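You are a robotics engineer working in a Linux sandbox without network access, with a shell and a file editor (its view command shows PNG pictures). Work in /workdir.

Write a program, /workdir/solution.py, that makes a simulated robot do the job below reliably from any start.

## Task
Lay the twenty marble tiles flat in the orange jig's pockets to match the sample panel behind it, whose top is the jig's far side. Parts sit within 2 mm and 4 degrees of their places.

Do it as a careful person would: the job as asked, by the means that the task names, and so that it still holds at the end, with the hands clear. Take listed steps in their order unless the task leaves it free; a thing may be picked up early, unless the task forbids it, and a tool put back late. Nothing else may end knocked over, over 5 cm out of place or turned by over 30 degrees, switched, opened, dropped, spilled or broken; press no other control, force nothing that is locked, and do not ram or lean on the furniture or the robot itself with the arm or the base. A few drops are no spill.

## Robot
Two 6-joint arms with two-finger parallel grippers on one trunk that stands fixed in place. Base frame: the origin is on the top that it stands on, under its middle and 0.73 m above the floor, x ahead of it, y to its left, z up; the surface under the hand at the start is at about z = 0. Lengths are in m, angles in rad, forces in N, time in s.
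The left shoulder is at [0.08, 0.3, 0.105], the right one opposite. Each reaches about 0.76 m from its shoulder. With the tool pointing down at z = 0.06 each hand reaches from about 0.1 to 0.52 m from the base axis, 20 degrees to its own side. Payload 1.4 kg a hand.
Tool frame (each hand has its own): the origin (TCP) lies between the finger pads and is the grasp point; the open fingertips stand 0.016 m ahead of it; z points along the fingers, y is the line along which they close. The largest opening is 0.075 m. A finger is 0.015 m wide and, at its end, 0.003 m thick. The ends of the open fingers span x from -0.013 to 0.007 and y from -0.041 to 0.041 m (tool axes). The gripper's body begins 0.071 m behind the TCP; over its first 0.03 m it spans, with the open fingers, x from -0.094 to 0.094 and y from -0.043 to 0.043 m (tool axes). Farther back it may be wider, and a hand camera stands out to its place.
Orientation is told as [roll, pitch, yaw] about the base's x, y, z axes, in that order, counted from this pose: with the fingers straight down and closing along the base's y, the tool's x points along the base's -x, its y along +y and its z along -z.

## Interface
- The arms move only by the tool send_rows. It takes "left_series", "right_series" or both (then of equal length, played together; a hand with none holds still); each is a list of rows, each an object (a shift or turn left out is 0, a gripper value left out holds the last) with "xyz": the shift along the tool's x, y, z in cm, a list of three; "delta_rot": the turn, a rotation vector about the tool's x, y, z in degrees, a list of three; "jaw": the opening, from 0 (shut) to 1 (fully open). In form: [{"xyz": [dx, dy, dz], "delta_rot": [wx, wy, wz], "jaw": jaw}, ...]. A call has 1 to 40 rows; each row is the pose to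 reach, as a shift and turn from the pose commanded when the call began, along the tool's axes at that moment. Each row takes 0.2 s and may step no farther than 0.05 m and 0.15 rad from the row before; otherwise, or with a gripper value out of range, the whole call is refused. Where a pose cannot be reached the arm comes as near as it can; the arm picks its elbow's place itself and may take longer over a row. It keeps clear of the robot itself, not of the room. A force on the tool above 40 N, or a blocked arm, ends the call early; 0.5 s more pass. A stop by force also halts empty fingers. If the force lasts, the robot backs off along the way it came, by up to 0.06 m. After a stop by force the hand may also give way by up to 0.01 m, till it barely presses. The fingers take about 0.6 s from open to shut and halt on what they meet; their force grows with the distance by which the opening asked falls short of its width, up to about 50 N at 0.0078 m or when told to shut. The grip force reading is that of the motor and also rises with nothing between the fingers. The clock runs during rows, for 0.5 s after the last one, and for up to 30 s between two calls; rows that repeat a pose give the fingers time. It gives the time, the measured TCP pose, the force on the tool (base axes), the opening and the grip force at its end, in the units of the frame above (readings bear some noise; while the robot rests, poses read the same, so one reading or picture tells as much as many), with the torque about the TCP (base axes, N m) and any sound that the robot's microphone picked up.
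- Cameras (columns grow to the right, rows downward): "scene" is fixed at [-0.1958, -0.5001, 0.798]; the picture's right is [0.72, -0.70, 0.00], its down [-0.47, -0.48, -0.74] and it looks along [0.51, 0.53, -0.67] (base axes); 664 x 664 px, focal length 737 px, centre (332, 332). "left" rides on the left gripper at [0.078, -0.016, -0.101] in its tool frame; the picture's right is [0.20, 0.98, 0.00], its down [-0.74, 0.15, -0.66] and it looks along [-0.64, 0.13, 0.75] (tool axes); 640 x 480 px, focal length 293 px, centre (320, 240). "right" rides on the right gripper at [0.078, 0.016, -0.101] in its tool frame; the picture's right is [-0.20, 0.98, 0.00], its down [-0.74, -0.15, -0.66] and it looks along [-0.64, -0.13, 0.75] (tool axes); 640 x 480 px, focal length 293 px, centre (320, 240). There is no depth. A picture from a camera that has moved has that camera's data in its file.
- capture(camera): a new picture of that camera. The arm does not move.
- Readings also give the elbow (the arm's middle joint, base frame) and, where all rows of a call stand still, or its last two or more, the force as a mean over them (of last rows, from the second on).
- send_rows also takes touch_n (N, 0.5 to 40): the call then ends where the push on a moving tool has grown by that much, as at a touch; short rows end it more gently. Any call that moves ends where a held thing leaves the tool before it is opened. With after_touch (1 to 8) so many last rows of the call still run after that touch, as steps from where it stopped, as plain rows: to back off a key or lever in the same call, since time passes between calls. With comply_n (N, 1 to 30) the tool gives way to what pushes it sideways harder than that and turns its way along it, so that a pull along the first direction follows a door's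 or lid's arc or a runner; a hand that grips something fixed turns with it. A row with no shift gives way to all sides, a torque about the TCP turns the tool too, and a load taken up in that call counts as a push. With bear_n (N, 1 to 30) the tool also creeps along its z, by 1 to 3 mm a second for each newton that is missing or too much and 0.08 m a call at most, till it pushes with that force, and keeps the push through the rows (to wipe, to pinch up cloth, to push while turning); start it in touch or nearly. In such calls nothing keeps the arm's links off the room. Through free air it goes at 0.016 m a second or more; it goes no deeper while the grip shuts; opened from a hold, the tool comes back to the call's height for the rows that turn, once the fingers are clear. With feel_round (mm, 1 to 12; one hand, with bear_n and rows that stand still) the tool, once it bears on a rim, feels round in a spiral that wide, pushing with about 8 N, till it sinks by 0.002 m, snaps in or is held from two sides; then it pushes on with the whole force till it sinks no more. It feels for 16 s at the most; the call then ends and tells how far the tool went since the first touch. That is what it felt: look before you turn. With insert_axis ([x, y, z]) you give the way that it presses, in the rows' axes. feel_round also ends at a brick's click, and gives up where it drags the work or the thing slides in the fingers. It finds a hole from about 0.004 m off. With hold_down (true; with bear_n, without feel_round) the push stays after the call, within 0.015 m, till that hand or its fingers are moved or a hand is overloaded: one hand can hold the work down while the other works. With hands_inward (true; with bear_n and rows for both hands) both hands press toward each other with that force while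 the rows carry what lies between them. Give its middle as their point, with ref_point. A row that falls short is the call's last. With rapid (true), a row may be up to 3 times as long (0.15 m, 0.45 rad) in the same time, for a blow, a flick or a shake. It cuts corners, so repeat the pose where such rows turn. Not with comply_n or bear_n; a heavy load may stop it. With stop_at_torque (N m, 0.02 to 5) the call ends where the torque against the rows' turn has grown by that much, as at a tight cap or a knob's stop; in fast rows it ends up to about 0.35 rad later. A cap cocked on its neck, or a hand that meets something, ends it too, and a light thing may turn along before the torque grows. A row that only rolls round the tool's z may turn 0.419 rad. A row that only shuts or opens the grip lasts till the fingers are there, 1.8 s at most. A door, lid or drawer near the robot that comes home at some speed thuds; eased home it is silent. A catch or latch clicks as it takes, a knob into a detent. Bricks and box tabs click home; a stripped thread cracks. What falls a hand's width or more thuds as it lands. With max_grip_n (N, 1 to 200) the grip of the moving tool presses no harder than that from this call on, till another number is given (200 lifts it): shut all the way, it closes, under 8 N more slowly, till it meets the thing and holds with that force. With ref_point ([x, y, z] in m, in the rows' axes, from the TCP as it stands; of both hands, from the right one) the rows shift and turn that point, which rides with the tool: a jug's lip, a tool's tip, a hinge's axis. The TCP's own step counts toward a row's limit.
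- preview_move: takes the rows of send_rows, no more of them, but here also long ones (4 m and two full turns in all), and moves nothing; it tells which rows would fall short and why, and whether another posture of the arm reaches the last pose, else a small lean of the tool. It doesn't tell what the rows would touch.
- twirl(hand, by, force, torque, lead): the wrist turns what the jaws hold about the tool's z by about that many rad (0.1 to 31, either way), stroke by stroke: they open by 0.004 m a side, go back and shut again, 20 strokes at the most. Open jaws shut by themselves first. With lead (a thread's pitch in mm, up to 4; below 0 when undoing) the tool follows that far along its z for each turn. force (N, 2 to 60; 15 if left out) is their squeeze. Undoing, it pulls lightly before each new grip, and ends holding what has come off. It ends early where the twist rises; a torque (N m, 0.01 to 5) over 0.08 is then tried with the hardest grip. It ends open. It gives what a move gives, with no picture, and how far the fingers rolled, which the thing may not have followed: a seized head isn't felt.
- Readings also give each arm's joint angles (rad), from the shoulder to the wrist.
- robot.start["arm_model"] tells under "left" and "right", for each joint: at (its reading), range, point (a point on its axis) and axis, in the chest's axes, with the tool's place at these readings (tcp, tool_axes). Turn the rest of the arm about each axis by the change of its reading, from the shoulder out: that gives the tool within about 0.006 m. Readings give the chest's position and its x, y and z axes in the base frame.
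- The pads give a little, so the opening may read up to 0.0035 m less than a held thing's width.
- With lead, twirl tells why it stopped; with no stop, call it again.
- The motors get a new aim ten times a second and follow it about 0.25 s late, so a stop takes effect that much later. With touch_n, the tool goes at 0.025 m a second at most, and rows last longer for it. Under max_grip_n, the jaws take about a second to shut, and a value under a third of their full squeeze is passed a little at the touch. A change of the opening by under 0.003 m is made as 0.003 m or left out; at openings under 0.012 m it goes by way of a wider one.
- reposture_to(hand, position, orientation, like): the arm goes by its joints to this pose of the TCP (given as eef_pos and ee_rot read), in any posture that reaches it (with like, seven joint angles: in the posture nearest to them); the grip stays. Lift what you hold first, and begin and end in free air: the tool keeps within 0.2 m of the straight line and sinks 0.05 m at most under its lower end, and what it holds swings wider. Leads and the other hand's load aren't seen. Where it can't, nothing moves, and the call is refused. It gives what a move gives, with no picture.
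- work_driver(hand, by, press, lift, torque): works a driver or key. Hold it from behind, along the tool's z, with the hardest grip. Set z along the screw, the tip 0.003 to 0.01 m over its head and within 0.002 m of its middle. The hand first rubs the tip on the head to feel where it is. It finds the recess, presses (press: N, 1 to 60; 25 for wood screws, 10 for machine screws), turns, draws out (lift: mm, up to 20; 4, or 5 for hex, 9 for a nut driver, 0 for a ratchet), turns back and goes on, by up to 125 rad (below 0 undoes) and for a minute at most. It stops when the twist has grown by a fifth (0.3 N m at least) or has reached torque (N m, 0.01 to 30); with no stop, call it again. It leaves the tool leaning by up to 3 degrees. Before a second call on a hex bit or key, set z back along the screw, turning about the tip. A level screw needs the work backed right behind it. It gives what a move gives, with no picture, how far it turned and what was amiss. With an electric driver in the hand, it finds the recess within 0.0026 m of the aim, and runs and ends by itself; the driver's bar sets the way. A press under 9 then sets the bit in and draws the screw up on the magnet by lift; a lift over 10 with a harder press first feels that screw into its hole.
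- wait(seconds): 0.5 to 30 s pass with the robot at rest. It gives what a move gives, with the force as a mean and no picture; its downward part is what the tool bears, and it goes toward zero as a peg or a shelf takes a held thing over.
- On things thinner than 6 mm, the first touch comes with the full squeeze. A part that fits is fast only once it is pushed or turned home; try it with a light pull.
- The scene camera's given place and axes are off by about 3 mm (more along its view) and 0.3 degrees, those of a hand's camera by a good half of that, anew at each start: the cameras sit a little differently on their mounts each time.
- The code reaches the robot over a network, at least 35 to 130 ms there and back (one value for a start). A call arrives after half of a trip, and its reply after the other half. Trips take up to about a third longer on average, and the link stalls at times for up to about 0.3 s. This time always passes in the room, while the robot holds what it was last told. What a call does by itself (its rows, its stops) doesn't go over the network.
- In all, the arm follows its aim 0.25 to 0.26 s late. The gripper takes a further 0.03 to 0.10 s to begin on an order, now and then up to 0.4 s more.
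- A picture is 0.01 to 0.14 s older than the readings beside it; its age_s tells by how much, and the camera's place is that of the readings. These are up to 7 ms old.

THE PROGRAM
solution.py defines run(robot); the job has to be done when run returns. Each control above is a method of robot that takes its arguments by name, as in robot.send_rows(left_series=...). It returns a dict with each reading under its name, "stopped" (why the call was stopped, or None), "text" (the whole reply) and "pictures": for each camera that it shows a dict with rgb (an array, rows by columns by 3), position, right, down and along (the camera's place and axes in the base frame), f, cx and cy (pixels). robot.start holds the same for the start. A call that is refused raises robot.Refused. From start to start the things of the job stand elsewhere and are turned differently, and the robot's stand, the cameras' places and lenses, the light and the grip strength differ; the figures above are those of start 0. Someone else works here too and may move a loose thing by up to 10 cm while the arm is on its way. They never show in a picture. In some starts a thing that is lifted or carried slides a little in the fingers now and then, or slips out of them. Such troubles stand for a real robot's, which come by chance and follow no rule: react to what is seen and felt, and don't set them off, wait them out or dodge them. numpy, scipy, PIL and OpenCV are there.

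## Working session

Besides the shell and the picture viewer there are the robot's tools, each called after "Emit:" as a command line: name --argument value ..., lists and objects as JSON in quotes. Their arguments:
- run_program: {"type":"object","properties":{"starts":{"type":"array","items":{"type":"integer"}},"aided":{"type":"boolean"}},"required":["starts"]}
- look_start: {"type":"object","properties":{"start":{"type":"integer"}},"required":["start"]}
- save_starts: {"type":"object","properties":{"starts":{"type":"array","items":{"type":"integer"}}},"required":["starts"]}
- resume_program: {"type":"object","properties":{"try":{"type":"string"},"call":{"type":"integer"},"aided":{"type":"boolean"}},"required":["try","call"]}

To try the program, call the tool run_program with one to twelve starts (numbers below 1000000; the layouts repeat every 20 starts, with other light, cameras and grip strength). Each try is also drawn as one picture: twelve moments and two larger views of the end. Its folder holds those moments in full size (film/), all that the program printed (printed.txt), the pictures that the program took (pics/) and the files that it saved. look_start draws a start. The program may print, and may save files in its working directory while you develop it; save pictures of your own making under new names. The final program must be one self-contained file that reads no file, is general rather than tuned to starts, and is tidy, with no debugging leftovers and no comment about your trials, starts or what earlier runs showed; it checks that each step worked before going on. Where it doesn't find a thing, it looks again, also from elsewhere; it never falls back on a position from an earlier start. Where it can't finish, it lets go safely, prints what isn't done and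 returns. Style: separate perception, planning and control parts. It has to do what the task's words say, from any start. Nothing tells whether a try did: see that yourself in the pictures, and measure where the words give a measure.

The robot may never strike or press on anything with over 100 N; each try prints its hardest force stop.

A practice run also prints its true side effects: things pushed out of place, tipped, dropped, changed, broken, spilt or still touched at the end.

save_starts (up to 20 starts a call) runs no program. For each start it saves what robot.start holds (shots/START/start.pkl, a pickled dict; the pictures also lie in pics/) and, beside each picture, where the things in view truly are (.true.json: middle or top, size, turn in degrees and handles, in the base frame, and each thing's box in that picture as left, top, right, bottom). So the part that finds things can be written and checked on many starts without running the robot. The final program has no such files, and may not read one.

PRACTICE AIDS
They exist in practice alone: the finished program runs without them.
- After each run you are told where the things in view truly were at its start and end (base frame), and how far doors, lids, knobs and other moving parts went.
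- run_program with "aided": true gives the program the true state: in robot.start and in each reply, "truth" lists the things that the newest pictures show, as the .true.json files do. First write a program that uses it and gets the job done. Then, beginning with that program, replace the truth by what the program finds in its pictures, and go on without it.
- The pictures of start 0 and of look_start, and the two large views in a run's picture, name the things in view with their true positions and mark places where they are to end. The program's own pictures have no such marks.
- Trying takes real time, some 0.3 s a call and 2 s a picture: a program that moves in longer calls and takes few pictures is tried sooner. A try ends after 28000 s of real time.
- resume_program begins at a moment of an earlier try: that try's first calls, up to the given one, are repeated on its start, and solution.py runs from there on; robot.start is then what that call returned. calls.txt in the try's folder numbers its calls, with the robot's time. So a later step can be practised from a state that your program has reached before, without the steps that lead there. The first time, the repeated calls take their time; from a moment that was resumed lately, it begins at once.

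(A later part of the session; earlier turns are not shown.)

```bash
cd /workdir && wc -l parts/*.py && cat parts/a_head.py parts/a_kin.py
```

```text
   213 parts/a_head.py
   108 parts/a_kin.py
   472 parts/b_percept.py
   217 parts/b_psearch.py
    98 parts/b_qjig.py
    93 parts/c_calib.py
   200 parts/d_bench.py
   301 parts/e_plan.py
   165 parts/f_control.py
   478 parts/g_job.py
    79 parts/z_dev.py
    16 parts/zz_stress.py
  2440 total
"""Lay twenty marble tiles in the jig's pockets so that they match the sample panel.

The file has four parts: geometry, perception, planning and control; run() ties them together.
Lengths are in m and angles in rad. Poses are 4 x 4 matrices in the robot's base frame.
"""
import copy
import functools
import itertools
from collections import namedtuple

import cv2
import numpy as np
from scipy.optimize import linear_sum_assignment
from scipy.spatial.transform import Rotation

# ======================================================================================
# Geometry
# ======================================================================================

MM = 0.001
DEG = np.pi / 180
SIDES = ("left", "right")

# ---- Poses ---------------------------------------------------------------------------

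inverse = np.linalg.inv


def turn(vector):
    vector = np.asarray(vector, float)
    return Rotation.from_rotvec(vector.reshape(-1, 3)).as_matrix().reshape(vector.shape[:-1] + (3, 3))


def turn_x(angle):
    return turn(np.multiply.outer(angle, [1, 0, 0]))


def turn_y(angle):
    return turn(np.multiply.outer(angle, [0, 1, 0]))


def turn_z(angle):
    return turn(np.multiply.outer(angle, [0, 0, 1]))


def make_pose(rotation=np.eye(3), position=(0, 0, 0)):
    pose = np.zeros(np.broadcast_shapes(np.shape(rotation)[:-2], np.shape(position)[:-1]) + (4, 4))
    pose[..., :3, :3], pose[..., :3, 3], pose[..., 3, 3] = rotation, position, 1
    return pose


def apply(pose, points):
    shift = pose[..., :3, 3] if np.ndim(points) == 1 else pose[..., None, :3, 3]
    return np.asarray(points) @ np.swapaxes(pose[..., :3, :3], -1, -2) + shift


def nudge(pose, step):
    """The pose shifted by step[:3] and turned about its own origin by step[3:]."""
    return make_pose(turn(step[..., 3:]) @ pose[..., :3, :3], pose[..., :3, 3] + step[..., :3])


def difference(goal, pose):
    """The step that nudges pose onto goal."""
    rotation = Rotation.from_matrix(goal[..., :3, :3] @ np.swapaxes(pose[..., :3, :3], -1, -2))
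    return np.concatenate([goal[..., :3, 3] - pose[..., :3, 3], rotation.as_rotvec()], -1)


def carried_step(start, end):
    """The matrix that turns a nudge about one point into the same motion as a nudge about another."""
    matrix = np.eye(6)
    matrix[:3, 3:] = np.cross(np.eye(3), end - start).T
    return matrix


def raised(pose, height):
    return make_pose(position=np.multiply.outer(height, [0, 0, 1])) @ pose


def yaw_of(pose):
    return np.arctan2(pose[..., 1, 0], pose[..., 0, 0])


def spread(*sigmas):
    """A covariance with these standard deviations."""
    return np.diag(np.square(sigmas))


def flat_spread(shift, yaw):
    """The covariance of a thing that is known to lie flat."""
    return spread(shift, shift, 0.03 * MM, 0.03 * DEG, 0.03 * DEG, yaw)


class Box:
    def __init__(self, pose, half):
        self.pose, self.half = pose, np.asarray(half)

    @staticmethod
    def between(frame, low, high):
        return Box(frame @ make_pose(position=np.add(low, high) / 2), np.subtract(high, low) / 2)

    @property
    def xy(self):
        return self.pose[:2, 3]

    def corners(self):
        return apply(self.pose, np.array(list(itertools.product((-1, 1), repeat=3))) * self.half)

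    def distance(self, points):
        """Distance of points from the surface, below zero inside."""
        beyond = np.abs(apply(inverse(self.pose), points)) - self.half
        return np.linalg.norm(np.maximum(beyond, 0), axis=-1) + np.minimum(beyond.max(-1), 0)


# ---- Tiles, jig and workstation ------------------------------------------------------

PITCH = 30 * MM
TILE_HEIGHT = 15 * MM
LONG = (57 * MM, 27 * MM, TILE_HEIGHT)
SQUARE = (27 * MM, 27 * MM, TILE_HEIGHT)
TILE_SIZES = {"white": LONG, "green": LONG, "red": SQUARE, "yellow": SQUARE}

FLOOR = 8 * MM
RIB_TOP = 13 * MM
LAID_TOP = FLOOR + TILE_HEIGHT
PLATE = np.array([[-100, -100], [110, -100], [110, 100], [-100, 100]]) * MM

# Pockets as (row, column, rows, columns); row 0 is the far side, column 0 the left one.
PINWHEEL = [(0, 0, 2, 1), (0, 1, 1, 2), (1, 2, 2, 1), (2, 0, 1, 2), (1, 1, 1, 1)]
POCKETS = [(r + top, c + left, h, w) for top in (0, 3) for left in (0, 3) for r, c, h, w in PINWHEEL]


class Tile(Box):
    """A tile: its colour, the pose of its middle and how well that is known.

    Its z is the axis nearest to upright, so a tile that stands on an edge has its size in another order.
    """

    def __init__(self, colour, pose, covariance=None, size=None):
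        self.size = size or TILE_SIZES[colour]
        super().__init__(pose, np.array(self.size) / 2)
        self.colour, self.covariance = colour, covariance
        self.prior = pose, covariance
        self.match, self.support, self.seen = 0.0, 0.0, 0

    def moved_to(self, pose, covariance):
        return Tile(self.colour, pose, covariance, self.size)

    @property
    def lies_flat(self):
        return self.size[2] == TILE_HEIGHT

    @property
    def is_stray(self):
        """Whether it lies otherwise than flat on the bench."""
        return self.pose[2, 3] > TILE_HEIGHT / 2 + MM

    def face_up(self):
        """The same tile with its size in the usual order, and its upper broad face as its top."""
        length, _, normal = self.pose[:3, np.argsort(-self.half, kind="stable")].T
        normal = np.copysign(1, normal[2]) * normal
        return Tile(self.colour, make_pose(np.c_[length, np.cross(normal, length), normal], self.pose[:3, 3]))

    @property
    def symmetry(self):
        return np.pi / 2 if self.half[0] == self.half[1] else np.pi

    def alike(self, pose):
        """All poses in which the tile fills the same space as in this one."""
        return pose @ make_pose(turn_z(np.arange(0, 1.99 * np.pi, self.symmetry)))


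def pocket_pose(jig, pocket):
    """The pose of a tile that lies in this pocket."""
    row, column, rows, columns = pocket
    middle = [(3 - row - rows / 2) * PITCH, (3 - column - columns / 2) * PITCH, FLOOR + TILE_HEIGHT / 2]
    return jig @ make_pose(turn_z(np.pi / 2 if columns > rows else 0), middle)


def rib_segments():
    """The middle lines of the ribs' tops in the jig's frame, cell by cell."""
    ends = set()
    for row, column, rows, columns in POCKETS:
        for r in range(row, row + rows):
            ends |= {((r, c), (r + 1, c)) for c in (column, column + columns)}
        for c in range(column, column + columns):
            ends |= {((r, c), (r, c + 1)) for r in (row, row + rows)}
    flat = (3 - np.array(sorted(ends))) * PITCH
    return np.concatenate([flat, np.full((len(flat), 2, 1), RIB_TOP)], axis=2)


RIBS = rib_segments()
PANEL_MIDDLE = np.array([0.254, 0, 0.12])


def over_jig(jig, xy, margin=0.0):
    local = (xy - jig[:2, 3]) @ jig[:2, :2]
    return np.all((local > PLATE.min(0) - margin) & (local < PLATE.max(0) + margin), axis=-1)


def jig_boxes(jig):
    """The bench, the jig's plate and the block that its ribs enclose."""
    return [Box.between(jig, (-2, -2, -0.05), (2, 2, 0)), Box.between(jig, (*PLATE.min(0), -0.05), (*PLATE.max(0), FLOOR)),
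            Box.between(jig, RIBS.min((0, 1)) * [1, 1, 0], RIBS.max((0, 1)))]


def furniture(jig):
    """Keep-out boxes for what is built round the jig: sample panel and its foot, board, display stand, walls."""
    return [Box.between(jig @ make_pose(turn_y(30 * DEG), (0.207, 0, 0)), (-0.018, -0.115, 0.01), (0.08, 0.115, 0.285)),
            Box.between(jig, (0.2, -0.115, -0.05), (0.37, 0.115, 0.014)),
            Box.between(jig @ make_pose(turn_y(28 * DEG), (0.173, 0, 0)), (0, -0.75, 0), (0.1, -0.285, 0.31)),
            Box.between(jig, (-0.115, -1.2, -0.05), (0.11, -0.378, 0.06)),
            Box.between(jig, (-1.0, 0.487, -0.1), (1.0, 1.0, 2.0)),
            Box.between(jig, (0.388, -2.0, -0.1), (1.0, 1.0, 2.0))]


# ---- The robot -----------------------------------------------------------------------

TOOL_DOWN = np.diag([-1.0, 1.0, -1.0])
TIP = 15.5 * MM
TIP_HALF_WIDTH = 5.8 * MM
MAX_OPENING = 75 * MM

ARM_BASES = {"left": np.array([0.06, 0.3, 0.105]), "right": np.array([0.06, -0.3, 0.105])}
OUTWARD = {"left": 1, "right": -1}
SHOULDER_OFFSET, UPPER_ARM, FOREARM, FOREARM_BEND, WRIST_LINK = 0.02, 0.264, 0.25224, 0.24017, 0.074
WRIST_IN_TOOL = np.array([-0.044, 0, -0.1662])
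JOINT_RANGES = np.array([[-2.2, 2.2], [-1.536, 2.059], [0.5, 3.054], [-1.536, 1.536], [-1.536, 1.536], [-2.059, 2.059]])

BASE_PLATES = [Box(make_pose(position=base * [1, 1, 0]), (0.037, 0.101, 0.02)) for base in ARM_BASES.values()]
# Spheres as (x, y, z, radius).
MAST = np.array([[0, 0, -0.01, 0.06], [0, 0, 0.05, 0.042]] + [[0.02 - 0.33 * z, 0, z, 0.03] for z in np.arange(0.1, 0.6, 0.05)])
GRIPPER = np.array([[-65, 30, -85, 26], [-65, -30, -85, 26], [-15, 30, -82, 24], [-15, -30, -82, 24], [82, 12, -106, 20],
                    [82, -12, -106, 20], [35, 0, -118, 20], [-44, 0, -120, 34], [-44, 0, -170, 34]]) * MM
GUARDED_HAND = np.array([[5, 41, -1, 16], [5, -41, -1, 16], [-19, 36, -22, 28], [-19, -36, -22, 28], [-1, 56, -58, 24],
                         [-1, -56, -58, 24], [-65, 48, -70, 34], [-65, -48, -70, 34], [89, 21, -126, 24]]) * MM


def other_side(side):
    return SIDES[side == "left"]


def joint_angles(side, pose):
    """The joint angles that give this tool pose, or that stretch the arm toward it."""
    wrist = apply(pose, WRIST_IN_TOOL) - ARM_BASES[side]
    swing = np.arctan2(wrist[..., 1], wrist[..., 0])
    rest = turn_z(-swing) @ pose[..., :3, :3] @ TOOL_DOWN
    lean, roll = np.arctan2(rest[..., 0, 2], rest[..., 2, 2]), -np.arcsin(np.clip(rest[..., 1, 2], -1, 1))
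    twist = np.arctan2(rest[..., 1, 0], rest[..., 1, 1])
    out = np.hypot(wrist[..., 0], wrist[..., 1]) - SHOULDER_OFFSET + WRIST_LINK * np.sin(lean)
    up = wrist[..., 2] + WRIST_LINK * np.cos(lean)
    span = np.clip(np.hypot(out, up), UPPER_ARM - FOREARM + MM, UPPER_ARM + FOREARM - 0.1 * MM)
    shoulder = np.arctan2(out, up) - np.arccos((UPPER_ARM ** 2 + span ** 2 - FOREARM ** 2) / (2 * UPPER_ARM * span))
    elbow = np.arccos((span ** 2 - UPPER_ARM ** 2 - FOREARM ** 2) / (2 * UPPER_ARM * FOREARM)) + FOREARM_BEND
    return np.stack([swing, shoulder, elbow, lean + np.pi - shoulder - elbow, roll, twist], -1)


def joint_axes(side, angles):
    """A point on each joint's axis, the axes, and the tool's pose at these joint angles."""
    swing, shoulder, elbow, wrist, roll, twist = np.moveaxis(angles, -1, 0)
    plane = turn_z(swing)
    lean = shoulder + elbow + wrist - np.pi
    upper, fore, down = ((plane @ turn_y(angle))[..., 2] for angle in (shoulder, shoulder + elbow - FOREARM_BEND, lean + np.pi))
    links = [0 * down, SHOULDER_OFFSET * plane[..., 0], UPPER_ARM * upper, FOREARM * fore, WRIST_LINK * down, 0 * down]
    points = ARM_BASES[side] + np.cumsum(np.stack(links, -2), axis=-2)
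    rolled = plane @ turn_y(lean) @ turn_x(roll)
    rotation = rolled @ turn_z(twist) @ TOOL_DOWN
    axes = np.stack([plane[..., 2], plane[..., 1], plane[..., 1], plane[..., 1], rolled[..., 0], rolled[..., 2]], -2)
    return points, axes, make_pose(rotation, points[..., 5, :] - rotation @ WRIST_IN_TOOL)


def joint_margin(angles):
    """How far the tightest joint is from its stop; below zero where the pose is out of reach."""
    return np.minimum(angles - JOINT_RANGES[:, 0], JOINT_RANGES[:, 1] - angles).min(-1)


def arm_spheres(side, pose):
    """Spheres round an arm at this tool pose: gripper and wrist first, upper arm and its post last."""
    points, axes, _ = joint_axes(side, joint_angles(side, pose))
    base, shoulder, elbow, pitch, wrist = np.moveaxis(points[..., :5, :], -2, 0)
    crook = elbow + 0.06 * np.cross(pitch - elbow, axes[..., 2, :]) / FOREARM
    parts = [(wrist + 0.052 * axes[..., 4, :], 0.038), (pitch, 0.042)]
    parts += [(crook + share * (pitch - crook), 0.036) for share in np.linspace(0, 0.8, 5)] + [(elbow, 0.052)]
    parts += [(shoulder + share * (elbow - shoulder), 0.04) for share in np.linspace(0.8, 0.2, 4)]
    parts += [(base, 0.048), (base - [0, 0, 0.06], 0.042)]
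    centres = np.concatenate([apply(pose, GRIPPER[:, :3]), np.stack([centre for centre, _ in parts], -2)], -2)
    radii = np.r_[GRIPPER[:, 3], [radius for _, radius in parts]]
    return np.concatenate([centres, np.broadcast_to(radii[:, None], centres.shape[:-1] + (1,))], -1)


HAND_SPHERES, UPPER_ARM_SPHERES, MOVING_SPHERES = slice(0, len(GRIPPER) + 1), slice(-6, None), slice(0, -2)


def sphere_gap(first, second):
    """The least gap between two sets of spheres."""
    between = np.linalg.norm(first[..., :, None, :3] - second[..., None, :, :3], axis=-1)
    return (between - first[..., :, None, 3] - second[..., None, :, 3]).min((-1, -2))


def base_gap(side, pose):
    """How far the hand stays from the zone round its own arm's base that the robot won't enter."""
    centres = apply(pose, GUARDED_HAND[:, :3] * [1, -OUTWARD[side], 1]) - ARM_BASES[side]
    foot = Box(make_pose(position=(0, 0, -0.105)), (0.002, 0.07, 0.047)).distance(centres) - 0.033
    return (np.minimum(foot, np.linalg.norm(centres, axis=-1) - 0.058) - GUARDED_HAND[:, 3]).min(-1)


def finger_sections(opening, side):
    """Cross-sections of one finger in the tool's frame, from its tip upward."""
    levels = [(15.6, -5.8, 6.6, 2.6, 2.6), (-11, -27.5, 6.8, 7.5, 5), (-48, -58, 8, 29, 12), (-71, -75, 10, 33, 20)]
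    sections = np.array([[[far, 0, z], [near, 0, z], [near, thick, z], [far, thin, z]]
                         for z, far, near, thick, thin in levels]) * MM
    return (sections + [0, opening / 2, 0]) * [1, side, 1]


def finger_points(opening):
    """Points on the outsides of both fingers in the tool's frame, closest together near the tips."""
    points = []
    for side in (-1, 1):
        tip, middle, root, _ = finger_sections(opening, side)
        for section in [*np.linspace(tip, middle, 5), (middle + root) / 2, root]:
            points += [section[:2], np.linspace(section[2], section[3], 4)]
    return np.concatenate(points)
```

```bash
cd /workdir && cat parts/e_plan.py
```

```text
# ======================================================================================
# Planning
# ======================================================================================

POCKET_DEPTH = 3.6 * MM
FINGER_ROOM = 7 * MM
RELAY_COST, DRAG_COST, HOPELESS = 5.0, 14.0, 45.0
QUARTER_TURNS = np.arange(4) * np.pi / 2
SMALL_TILTS, ALL_TILTS = np.arange(-20, 21, 5) * DEG, np.arange(-40, 41, 5) * DEG

Move = namedtuple("Move", "side tile grasp pocket by_rim")
Drag = namedtuple("Drag", "side tile press shift")


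def tool_poses(tile, yaws, tilts, depths):
    """Tool poses in a tile's frame, by yaw and tilt, with the fingertips so deep under its top."""
    rotation = turn_z(yaws[:, None]) @ turn_y(tilts) @ TOOL_DOWN
    return make_pose(rotation, np.multiply.outer(tile.half[2] - depths, [0, 0, 1]) - rotation @ [0, 0, TIP])


def rim_grasps(tile):
    """A tile that goes into the jig is held by its top rim, so that the fingers stay above its neighbours."""
    return tool_poses(tile, QUARTER_TURNS, SMALL_TILTS, POCKET_DEPTH)


def deep_grasps(tile):
    return tool_poses(tile, QUARTER_TURNS, ALL_TILTS, 11 * MM - TIP_HALF_WIDTH * np.abs(np.sin(ALL_TILTS)))


def level_grasps(tile):
    """Grasps that close level on a tile that lies anyhow, by heading and then by place, depth and tilt."""
    axes = [axis for axis, length in zip(tile.pose[:3, :3].T, tile.size) if length > TILE_HEIGHT and abs(axis[2]) < 0.72]
    headings = make_pose(turn_z(np.add.outer([np.arctan2(y, x) for x, y, _ in axes], QUARTER_TURNS[1::2]).ravel()), [*tile.xy, 0])
    tips = list(itertools.product(np.arange(-15, 16, 5) * MM, [0], tile.corners()[:, 2].max() - np.arange(3, 22, 1.5) * MM))
    tools = make_pose(turn_y(SMALL_TILTS[::2]) @ TOOL_DOWN, np.array(tips)[:, None]) @ make_pose(position=(0, 0, -TIP))
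    return inverse(tile.pose) @ headings[:, None] @ tools.reshape(-1, 4, 4)


def hold_cost(tile, grasps):
    """The cost of pads that cover little of the tile, meet it askew or off its middle, or can't put it down flat."""
    pad = np.array(list(itertools.product((-4 * MM, 0, 4 * MM), (-1, 1), TIP - np.arange(0.5, 8) * MM)))
    inside = np.array([tile.distance(apply(tile.pose @ turned, pad * [1, grip_width(tile, turned[0]) / 2 - 5 * MM, 1])) < 0
                       for turned in grasps])
    cover = np.minimum(inside[..., pad[:, 1] < 0].mean(-1), inside[..., pad[:, 1] > 0].mean(-1))
    skew, slant = np.arccos(np.clip([np.abs(grasps[..., :3, 1]).max(-1), np.abs(grasps[..., tile.half.argmin(), 2])], 0, 1))
    offset = np.linalg.norm(apply(tile.pose @ grasps, [0, 0, TIP])[..., :2] - tile.xy, axis=-1)
    return 3 * penalty(cover, 0.25, 0.9) + (skew / (10 * DEG)) ** 2 + (slant / (30 * DEG)) ** 2 + (offset / (10 * MM)) ** 2


def nips(tile):
    """Poses in which the closing fingertips pass just over a laid tile's top."""
    return tool_poses(tile, QUARTER_TURNS, ALL_TILTS, -1.3 * MM - TIP_HALF_WIDTH * np.abs(np.sin(ALL_TILTS)))


def presses(tile):
    """Poses in which the fingertips touch the tile's top."""
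    return tool_poses(tile, np.arange(0, 360, 15) * DEG, ALL_TILTS, -TIP_HALF_WIDTH * np.abs(np.sin(ALL_TILTS)))


def grip_width(tile, grasp):
    return tile.size[np.abs(grasp[:3, 1]).argmax()]


def penalty(value, least, ample):
    """Nothing for an ample value, rising to two at the least one, and endless below that."""
    return np.where(value < least, np.inf, 2 * np.clip((ample - value) / (ample - least), 0, 1) ** 2)


def cheapest(choices):
    """Of pairs of a cost and a choice, the cheapest choice that isn't hopeless, or None."""
    return min((pair for pair in choices if pair[0] < HOPELESS), key=lambda pair: pair[0], default=(0, None))[1]


def lowest(poses, points):
    return apply(poses, points)[..., 2].min(-1)


def folded_pose(side, swing, radius=0.22, height=0.13):
    """A pose with the arm drawn in and swung to this angle."""
    return make_pose(turn_z(swing), ARM_BASES[side] * [1, 1, 0]) @ make_pose(TOOL_DOWN, (radius, 0, height))


class Planner:
    """Chooses moves, grasps, viewpoints and routes. Costs are endless for what can't be done."""

    def __init__(self, bench, hands):
        self.bench, self.hands = bench, hands
        self.shunned = []
        self.parking = {side: self.parking_pose(side) for side in SIDES}

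    # ---- Costs of poses

    def body_gap(self, side, poses, other):
        """How far the arm stays from the fixtures, the tiles' tops, the mast, itself and the other arm at its pose."""
        arm = arm_spheres(side, poses)
        moving, hand = arm[..., MOVING_SPHERES, :], arm[..., HAND_SPHERES, :]
        gaps = [(box.distance(moving[..., :3]) - moving[..., 3]).min(-1) for box in self.bench.fixtures]
        tops = np.where(over_jig(self.bench.jig, hand[..., :2]), LAID_TOP, TILE_HEIGHT)
        gaps += [sphere_gap(moving, MAST), sphere_gap(hand, arm[..., UPPER_ARM_SPHERES, :]) + 5 * MM,
                 sphere_gap(moving, arm_spheres(other_side(side), other)) - 15 * MM,
                 (hand[..., 2] - hand[..., 3] - tops).min(-1) + 5 * MM]
        return np.min(gaps, axis=0)

    def read_angles(self, side, poses):
        return joint_angles(side, poses) - self.hands[side].calibration.joint_offsets()

    def reach_cost(self, side, poses):
        angles = self.read_angles(side, poses)
        return penalty(joint_margin(angles), 0.04, 0.2) + penalty(base_gap(side, joint_axes(side, angles)[2]), 3 * MM, 18 * MM)

    def pose_cost(self, side, poses):
        cost = self.reach_cost(side, poses)
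        within = np.isfinite(cost)
        if within.any():
            cost[within] += penalty(self.body_gap(side, poses[within], self.parking[other_side(side)]), 5 * MM, 30 * MM)
        for pose in (pose for whose, pose in self.shunned if whose == side):
            cost += 6 * np.exp(-np.sum(((poses - pose)[..., :3, :] / [0.4, 0.4, 0.4, 0.04]) ** 2, axis=(-1, -2)))
        return cost

    def work_cost(self, side, poses, rough=False):
        """The cost of coming straight down to these poses; a rough one heeds the joints alone."""
        cost = self.reach_cost if rough else self.pose_cost
        tilts = np.arccos(np.clip(-poses[..., 2, 2], -1, 1))
        return np.maximum(cost(side, poses), cost(side, raised(poses, 0.03))) + (tilts / (17 * DEG)) ** 2

    def finger_cost(self, tile, grasps):
        """The cost of the open fingers' nearness to other things, for grasps that are grouped by heading."""
        solids = [other for other in self.bench.tiles(tile) if np.linalg.norm(other.xy - tile.xy) < 0.12]
        solids += self.bench.fixtures + jig_boxes(self.bench.jig)
        points = np.array([apply(tile.pose @ turned, finger_points(grip_width(tile, turned[0]) + 2 * FINGER_ROOM)) for turned in grasps])
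        return penalty(np.min([box.distance(points).min(-1) for box in solids], axis=0), 0.5 * MM, 5 * MM)

    def grasp_cost(self, tile, grasps):
        """The cost of taking the tile with these grasps, for each side."""
        return np.array([self.work_cost(side, tile.pose @ grasps) for side in SIDES]) + self.finger_cost(tile, grasps)

    def pocket_cost(self, pocket):
        """The cost of laying this pocket's tile, for each side and rim grasp."""
        tile = self.bench.proper_tile(pocket)
        return np.array([self.work_cost(side, tile.alike(tile.pose)[:, None, None] @ rim_grasps(tile)).min(0) for side in SIDES])

    # ---- Moves

    def next_move(self, active):
        """The best move or drag that brings a tile from the bench toward an empty pocket, or None."""
        moves, free = [], [pocket for pocket in self.bench.empty_pockets() if not self.bench.is_covered(pocket)]
        for colour in TILE_SIZES:
            tiles = [tile for tile in self.bench.loose if tile.colour == colour and not tile.is_stray]
            pockets = [pocket for pocket in free if self.bench.pattern[pocket] == colour]
            if tiles and pockets:
                laying = {pocket: self.pocket_cost(pocket) for pocket in pockets}
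                table = [self.moves_of(tile, laying) for tile in tiles]
                chosen = linear_sum_assignment(np.minimum([[cost for cost, _ in row] for row in table], 1e3))
                moves += [table[row][column] for row, column in zip(*chosen)]
        if all(cost > DRAG_COST for cost, _ in moves):
            moves += [self.drag_of(move.tile) for _, move in moves]
        return cheapest((cost + 1.5 * (move.side != active), move) for cost, move in moves if move)

    def moves_of(self, tile, laying):
        """For each pocket, the cost of the best move of this tile toward it, and that move."""
        rim, deep = rim_grasps(tile), deep_grasps(tile)
        by_rim, by_deep = self.grasp_cost(tile, rim), self.grasp_cost(tile, deep)
        moves = []
        for pocket, costs in laying.items():
            relay = RELAY_COST + np.minimum(costs.min((1, 2), keepdims=True), 1) + costs.min()
            cost, grasps = min((by_rim + costs, rim), (by_deep + relay, deep), (by_rim + relay + 2, rim), key=lambda way: way[0].min())
            side, quarter, tilt = np.unravel_index(cost.argmin(), cost.shape)
            length = np.linalg.norm(tile.xy - self.bench.proper_tile(pocket).xy)
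            moves.append((cost.min() + 3 * length ** 2, Move(SIDES[side], tile, grasps[quarter, tilt], pocket, grasps is rim)))
        return moves

    def next_rescue(self):
        """The best move that takes up a stray tile, the upper ones first, or None."""
        moves = []
        for tile in self.bench.strays():
            grasps = level_grasps(tile)
            cost = self.grasp_cost(tile, grasps) + hold_cost(tile, grasps)
            side, heading, best = np.unravel_index(cost.argmin(), cost.shape)
            pockets = [pocket for pocket in self.bench.empty_pockets() + POCKETS if self.bench.pattern[pocket] == tile.colour]
            moves.append((cost.min() - tile.pose[2, 3] / MM, Move(SIDES[side], tile, grasps[heading, best], pockets[0], False)))
        return cheapest(moves)

    def best_touch(self, tile, local, shift=np.zeros(3)):
        """Of these poses in the tile's frame, the best to touch it in and shift it so far: its cost, the side and the pose."""
        local = local.reshape(-1, 4, 4)
        ends = (tile.pose @ local, make_pose(position=shift) @ tile.pose @ local)
        costs = np.array([np.max([self.work_cost(side, poses) for poses in ends], axis=0) for side in SIDES])
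        side, best = np.unravel_index(costs.argmin(), costs.shape)
        return costs.min(), SIDES[side], local[best]

    def drag_of(self, tile):
        """The cost of the best drag of a tile that is hard to take, to where it is easier, and that drag."""
        if self.grasp_cost(tile, deep_grasps(tile)).min() < DRAG_COST - RELAY_COST:
            return np.inf, None
        solids = self.bench.tiles(tile) + self.bench.fixtures + jig_boxes(self.bench.jig)[1:]
        rim = apply(tile.pose, probes(tile.size)[2])
        best = np.inf, None
        for shift in turn_z(np.arange(0, 360, 30) * DEG)[:, :, 0] * 0.06:
            swept = np.concatenate([rim + share * shift for share in np.linspace(0.15, 1, 8)])
            there = tile.moved_to(make_pose(position=shift) @ tile.pose, None)
            if self.bench.is_open(there.xy) and all(box.distance(swept).min() > 2 * MM for box in solids):
                cost, side, press = self.best_touch(tile, presses(tile), shift)
                cost += DRAG_COST + min(self.grasp_cost(there, deep_grasps(there)).min(), 15)
                best = min(best, (cost, Drag(side, tile, press, shift)), key=lambda entry: entry[0])
        return best

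    def pocket_place(self, hand, pocket):
        """The pose in the pocket at which the held tile can best be laid, or None."""
        places = hand.load.alike(pocket_pose(self.bench.jig, pocket))
        poses = places @ inverse(hand.load.pose)
        cost = self.work_cost(hand.side, poses)
        cost[lowest(poses, finger_points(hand.opening)) < LAID_TOP - 8 * MM] = np.inf
        return places[cost.argmin()] if cost.min() < 6 + RELAY_COST else None

    def ground_place(self, hand, pocket):
        """The pose on free ground from which the held tile can best go on to the pocket, or None.

        A tile that is held on its edge is tipped so far that it falls flat.
        """
        spots, room = self.bench.free_spots()
        tips = turn(np.outer([0, -44, 44, -136, 136], hand.load.pose[1, :3]) * DEG)
        tilts = np.arccos(np.clip(-tips[:, 2] @ hand.load.pose[2, :3], -1, 1))
        turns = (turn_z(np.arange(0, 360, 20)[:, None] * DEG) @ tips[tilts <= min(tilts[0], 52 * DEG)]).reshape(-1, 3, 3)
        heights = np.abs(turns[:, 2]) @ hand.load.half
        places = make_pose(turns, spots[:, None] + np.outer(heights, [0, 0, 1])).reshape(-1, 4, 4)
        cost = penalty(room, 35 * MM, 55 * MM) + 8 * np.sum((spots - pocket_pose(self.bench.jig, pocket)[:3, 3]) ** 2, axis=1)
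        cost = np.add.outer(cost, 12 * (turns[:, 2, 2] < 0.99)).ravel()
        laying, rim = np.minimum(self.pocket_cost(pocket), 3 * RELAY_COST), rim_grasps(hand.load)
        for rough in (True, False):
            total = cost + self.work_cost(hand.side, places @ inverse(hand.load.pose), rough)
            places, cost, total = (values[np.isfinite(total)] for values in (places, cost, total))
            if len(places) == 0:
                return None
            level = make_pose(turn_z(yaw_of(places)), places[:, :3, 3])
            picks = np.array([self.work_cost(side, level[:, None, None] @ rim, rough) for side in SIDES])
            total += (picks + laying[:, None]).min((0, 2, 3)).clip(0, 30)
            best = np.argsort(total)[:300]
            places, cost = places[best], cost[best]
        return places[0]

    # ---- Where to stand and look

    def parking_pose(self, side):
        poses = folded_pose(side, OUTWARD[side] * np.arange(70, -21, -10) * DEG)
        gaps = self.body_gap(side, poses, folded_pose(other_side(side), 0.0))
        return poses[np.argmax(np.minimum(gaps, 40 * MM))]

    def viewpoint(self, sides, target, distance, direction=(0, 0, -1), tried=()):
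        """A side and a tool pose whose camera sees the target, along direction and unlike the tried views; or None."""
        rotations = (turn_z(np.arange(0, 360, 15)[:, None] * DEG) @ turn_y(np.arange(-60, 21, 10) * DEG) @ TOOL_DOWN).reshape(-1, 3, 3)
        best = np.inf, None
        for side, stretch in itertools.product(sides, (1, 1.25, 1.5)):
            hand = self.hands[side]
            ray = hand.mount[:3, :3] @ turn_x(17 * DEG)[:, 2]
            poses = make_pose(rotations, target - rotations @ (hand.mount[:3, 3] + stretch * distance * ray))
            cost = self.pose_cost(side, poses) + 4 * (1 - rotations @ ray @ direction) + 2 * (stretch - 1)
            cost += penalty(lowest(poses, finger_points(MAX_OPENING)) - self.carry_height(), 0, 20 * MM)
            cost += np.linalg.norm(poses[:, :3, 3] - hand.pose[:3, 3], axis=1)
            for eye in tried:
                cost += 3 * np.exp(-np.sum((apply(poses, hand.mount[:3, 3]) - eye) ** 2, axis=1) / (0.5 * distance) ** 2)
            if cost.min() < best[0]:
                best = cost.min(), (side, poses[cost.argmin()])
        return best[1]

    # ---- Routes

    def carry_height(self):
        return max([LAID_TOP] + [tile.corners()[:, 2].max() for tile in self.bench.loose]) + 14 * MM

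    def hover(self, hand, pose):
        """The pose raised, if need be, till fingers and load clear all tiles."""
        return raised(pose, max(self.carry_height() - lowest(pose, hand.outline()), 0))

    def route(self, hand, goal):
        """Poses that lead to the goal by way of the joints, clear of everything; None if there is no such way."""
        side, outline = hand.side, hand.outline()
        start, end = joint_angles(side, hand.pose), joint_angles(side, goal)
        ways = [[start, end]]
        for radius, height in ((0.3, 0.07), (0.22, 0.1), (0.3, 0.18)):
            def drawn_in(swing, twist):
                return np.r_[joint_angles(side, folded_pose(side, swing, radius, height))[:5], twist]
            ways += [[start, drawn_in(*(start + end)[[0, 5]] / 2), end], [start, drawn_in(*start[[0, 5]]), end],
                     [start, drawn_in(*end[[0, 5]]), end], [start, drawn_in(*start[[0, 5]]), drawn_in(*end[[0, 5]]), end]]
        best = 0.0, None
        for way in ways:
            poses = joint_axes(side, np.concatenate([np.linspace(a, b, 30) for a, b in zip(way, way[1:])]))[2]
            heights = lowest(poses, outline)
            level = np.linspace(heights[0], heights[-1], len(poses))
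            poses = raised(poses, (level if len(way) == 2 else np.maximum(level, heights)) - heights)
            angles = self.read_angles(side, poses)
            gaps = np.min([self.body_gap(side, poses, self.hands[other_side(side)].pose),
                           base_gap(side, joint_axes(side, angles)[2]) + 10 * MM, 0.15 * joint_margin(angles) + 18 * MM]
                          + [box.distance(apply(poses, outline)).min(-1) for box in self.bench.fixtures], axis=0)
            wanted = np.clip(min(gaps[0], gaps[-1]) - 2 * MM, -0.02, 0.025)
            if gaps.min() >= wanted:
                return poses
            if gaps.min() > best[0]:
                best = gaps.min(), poses
        return best[1]
```

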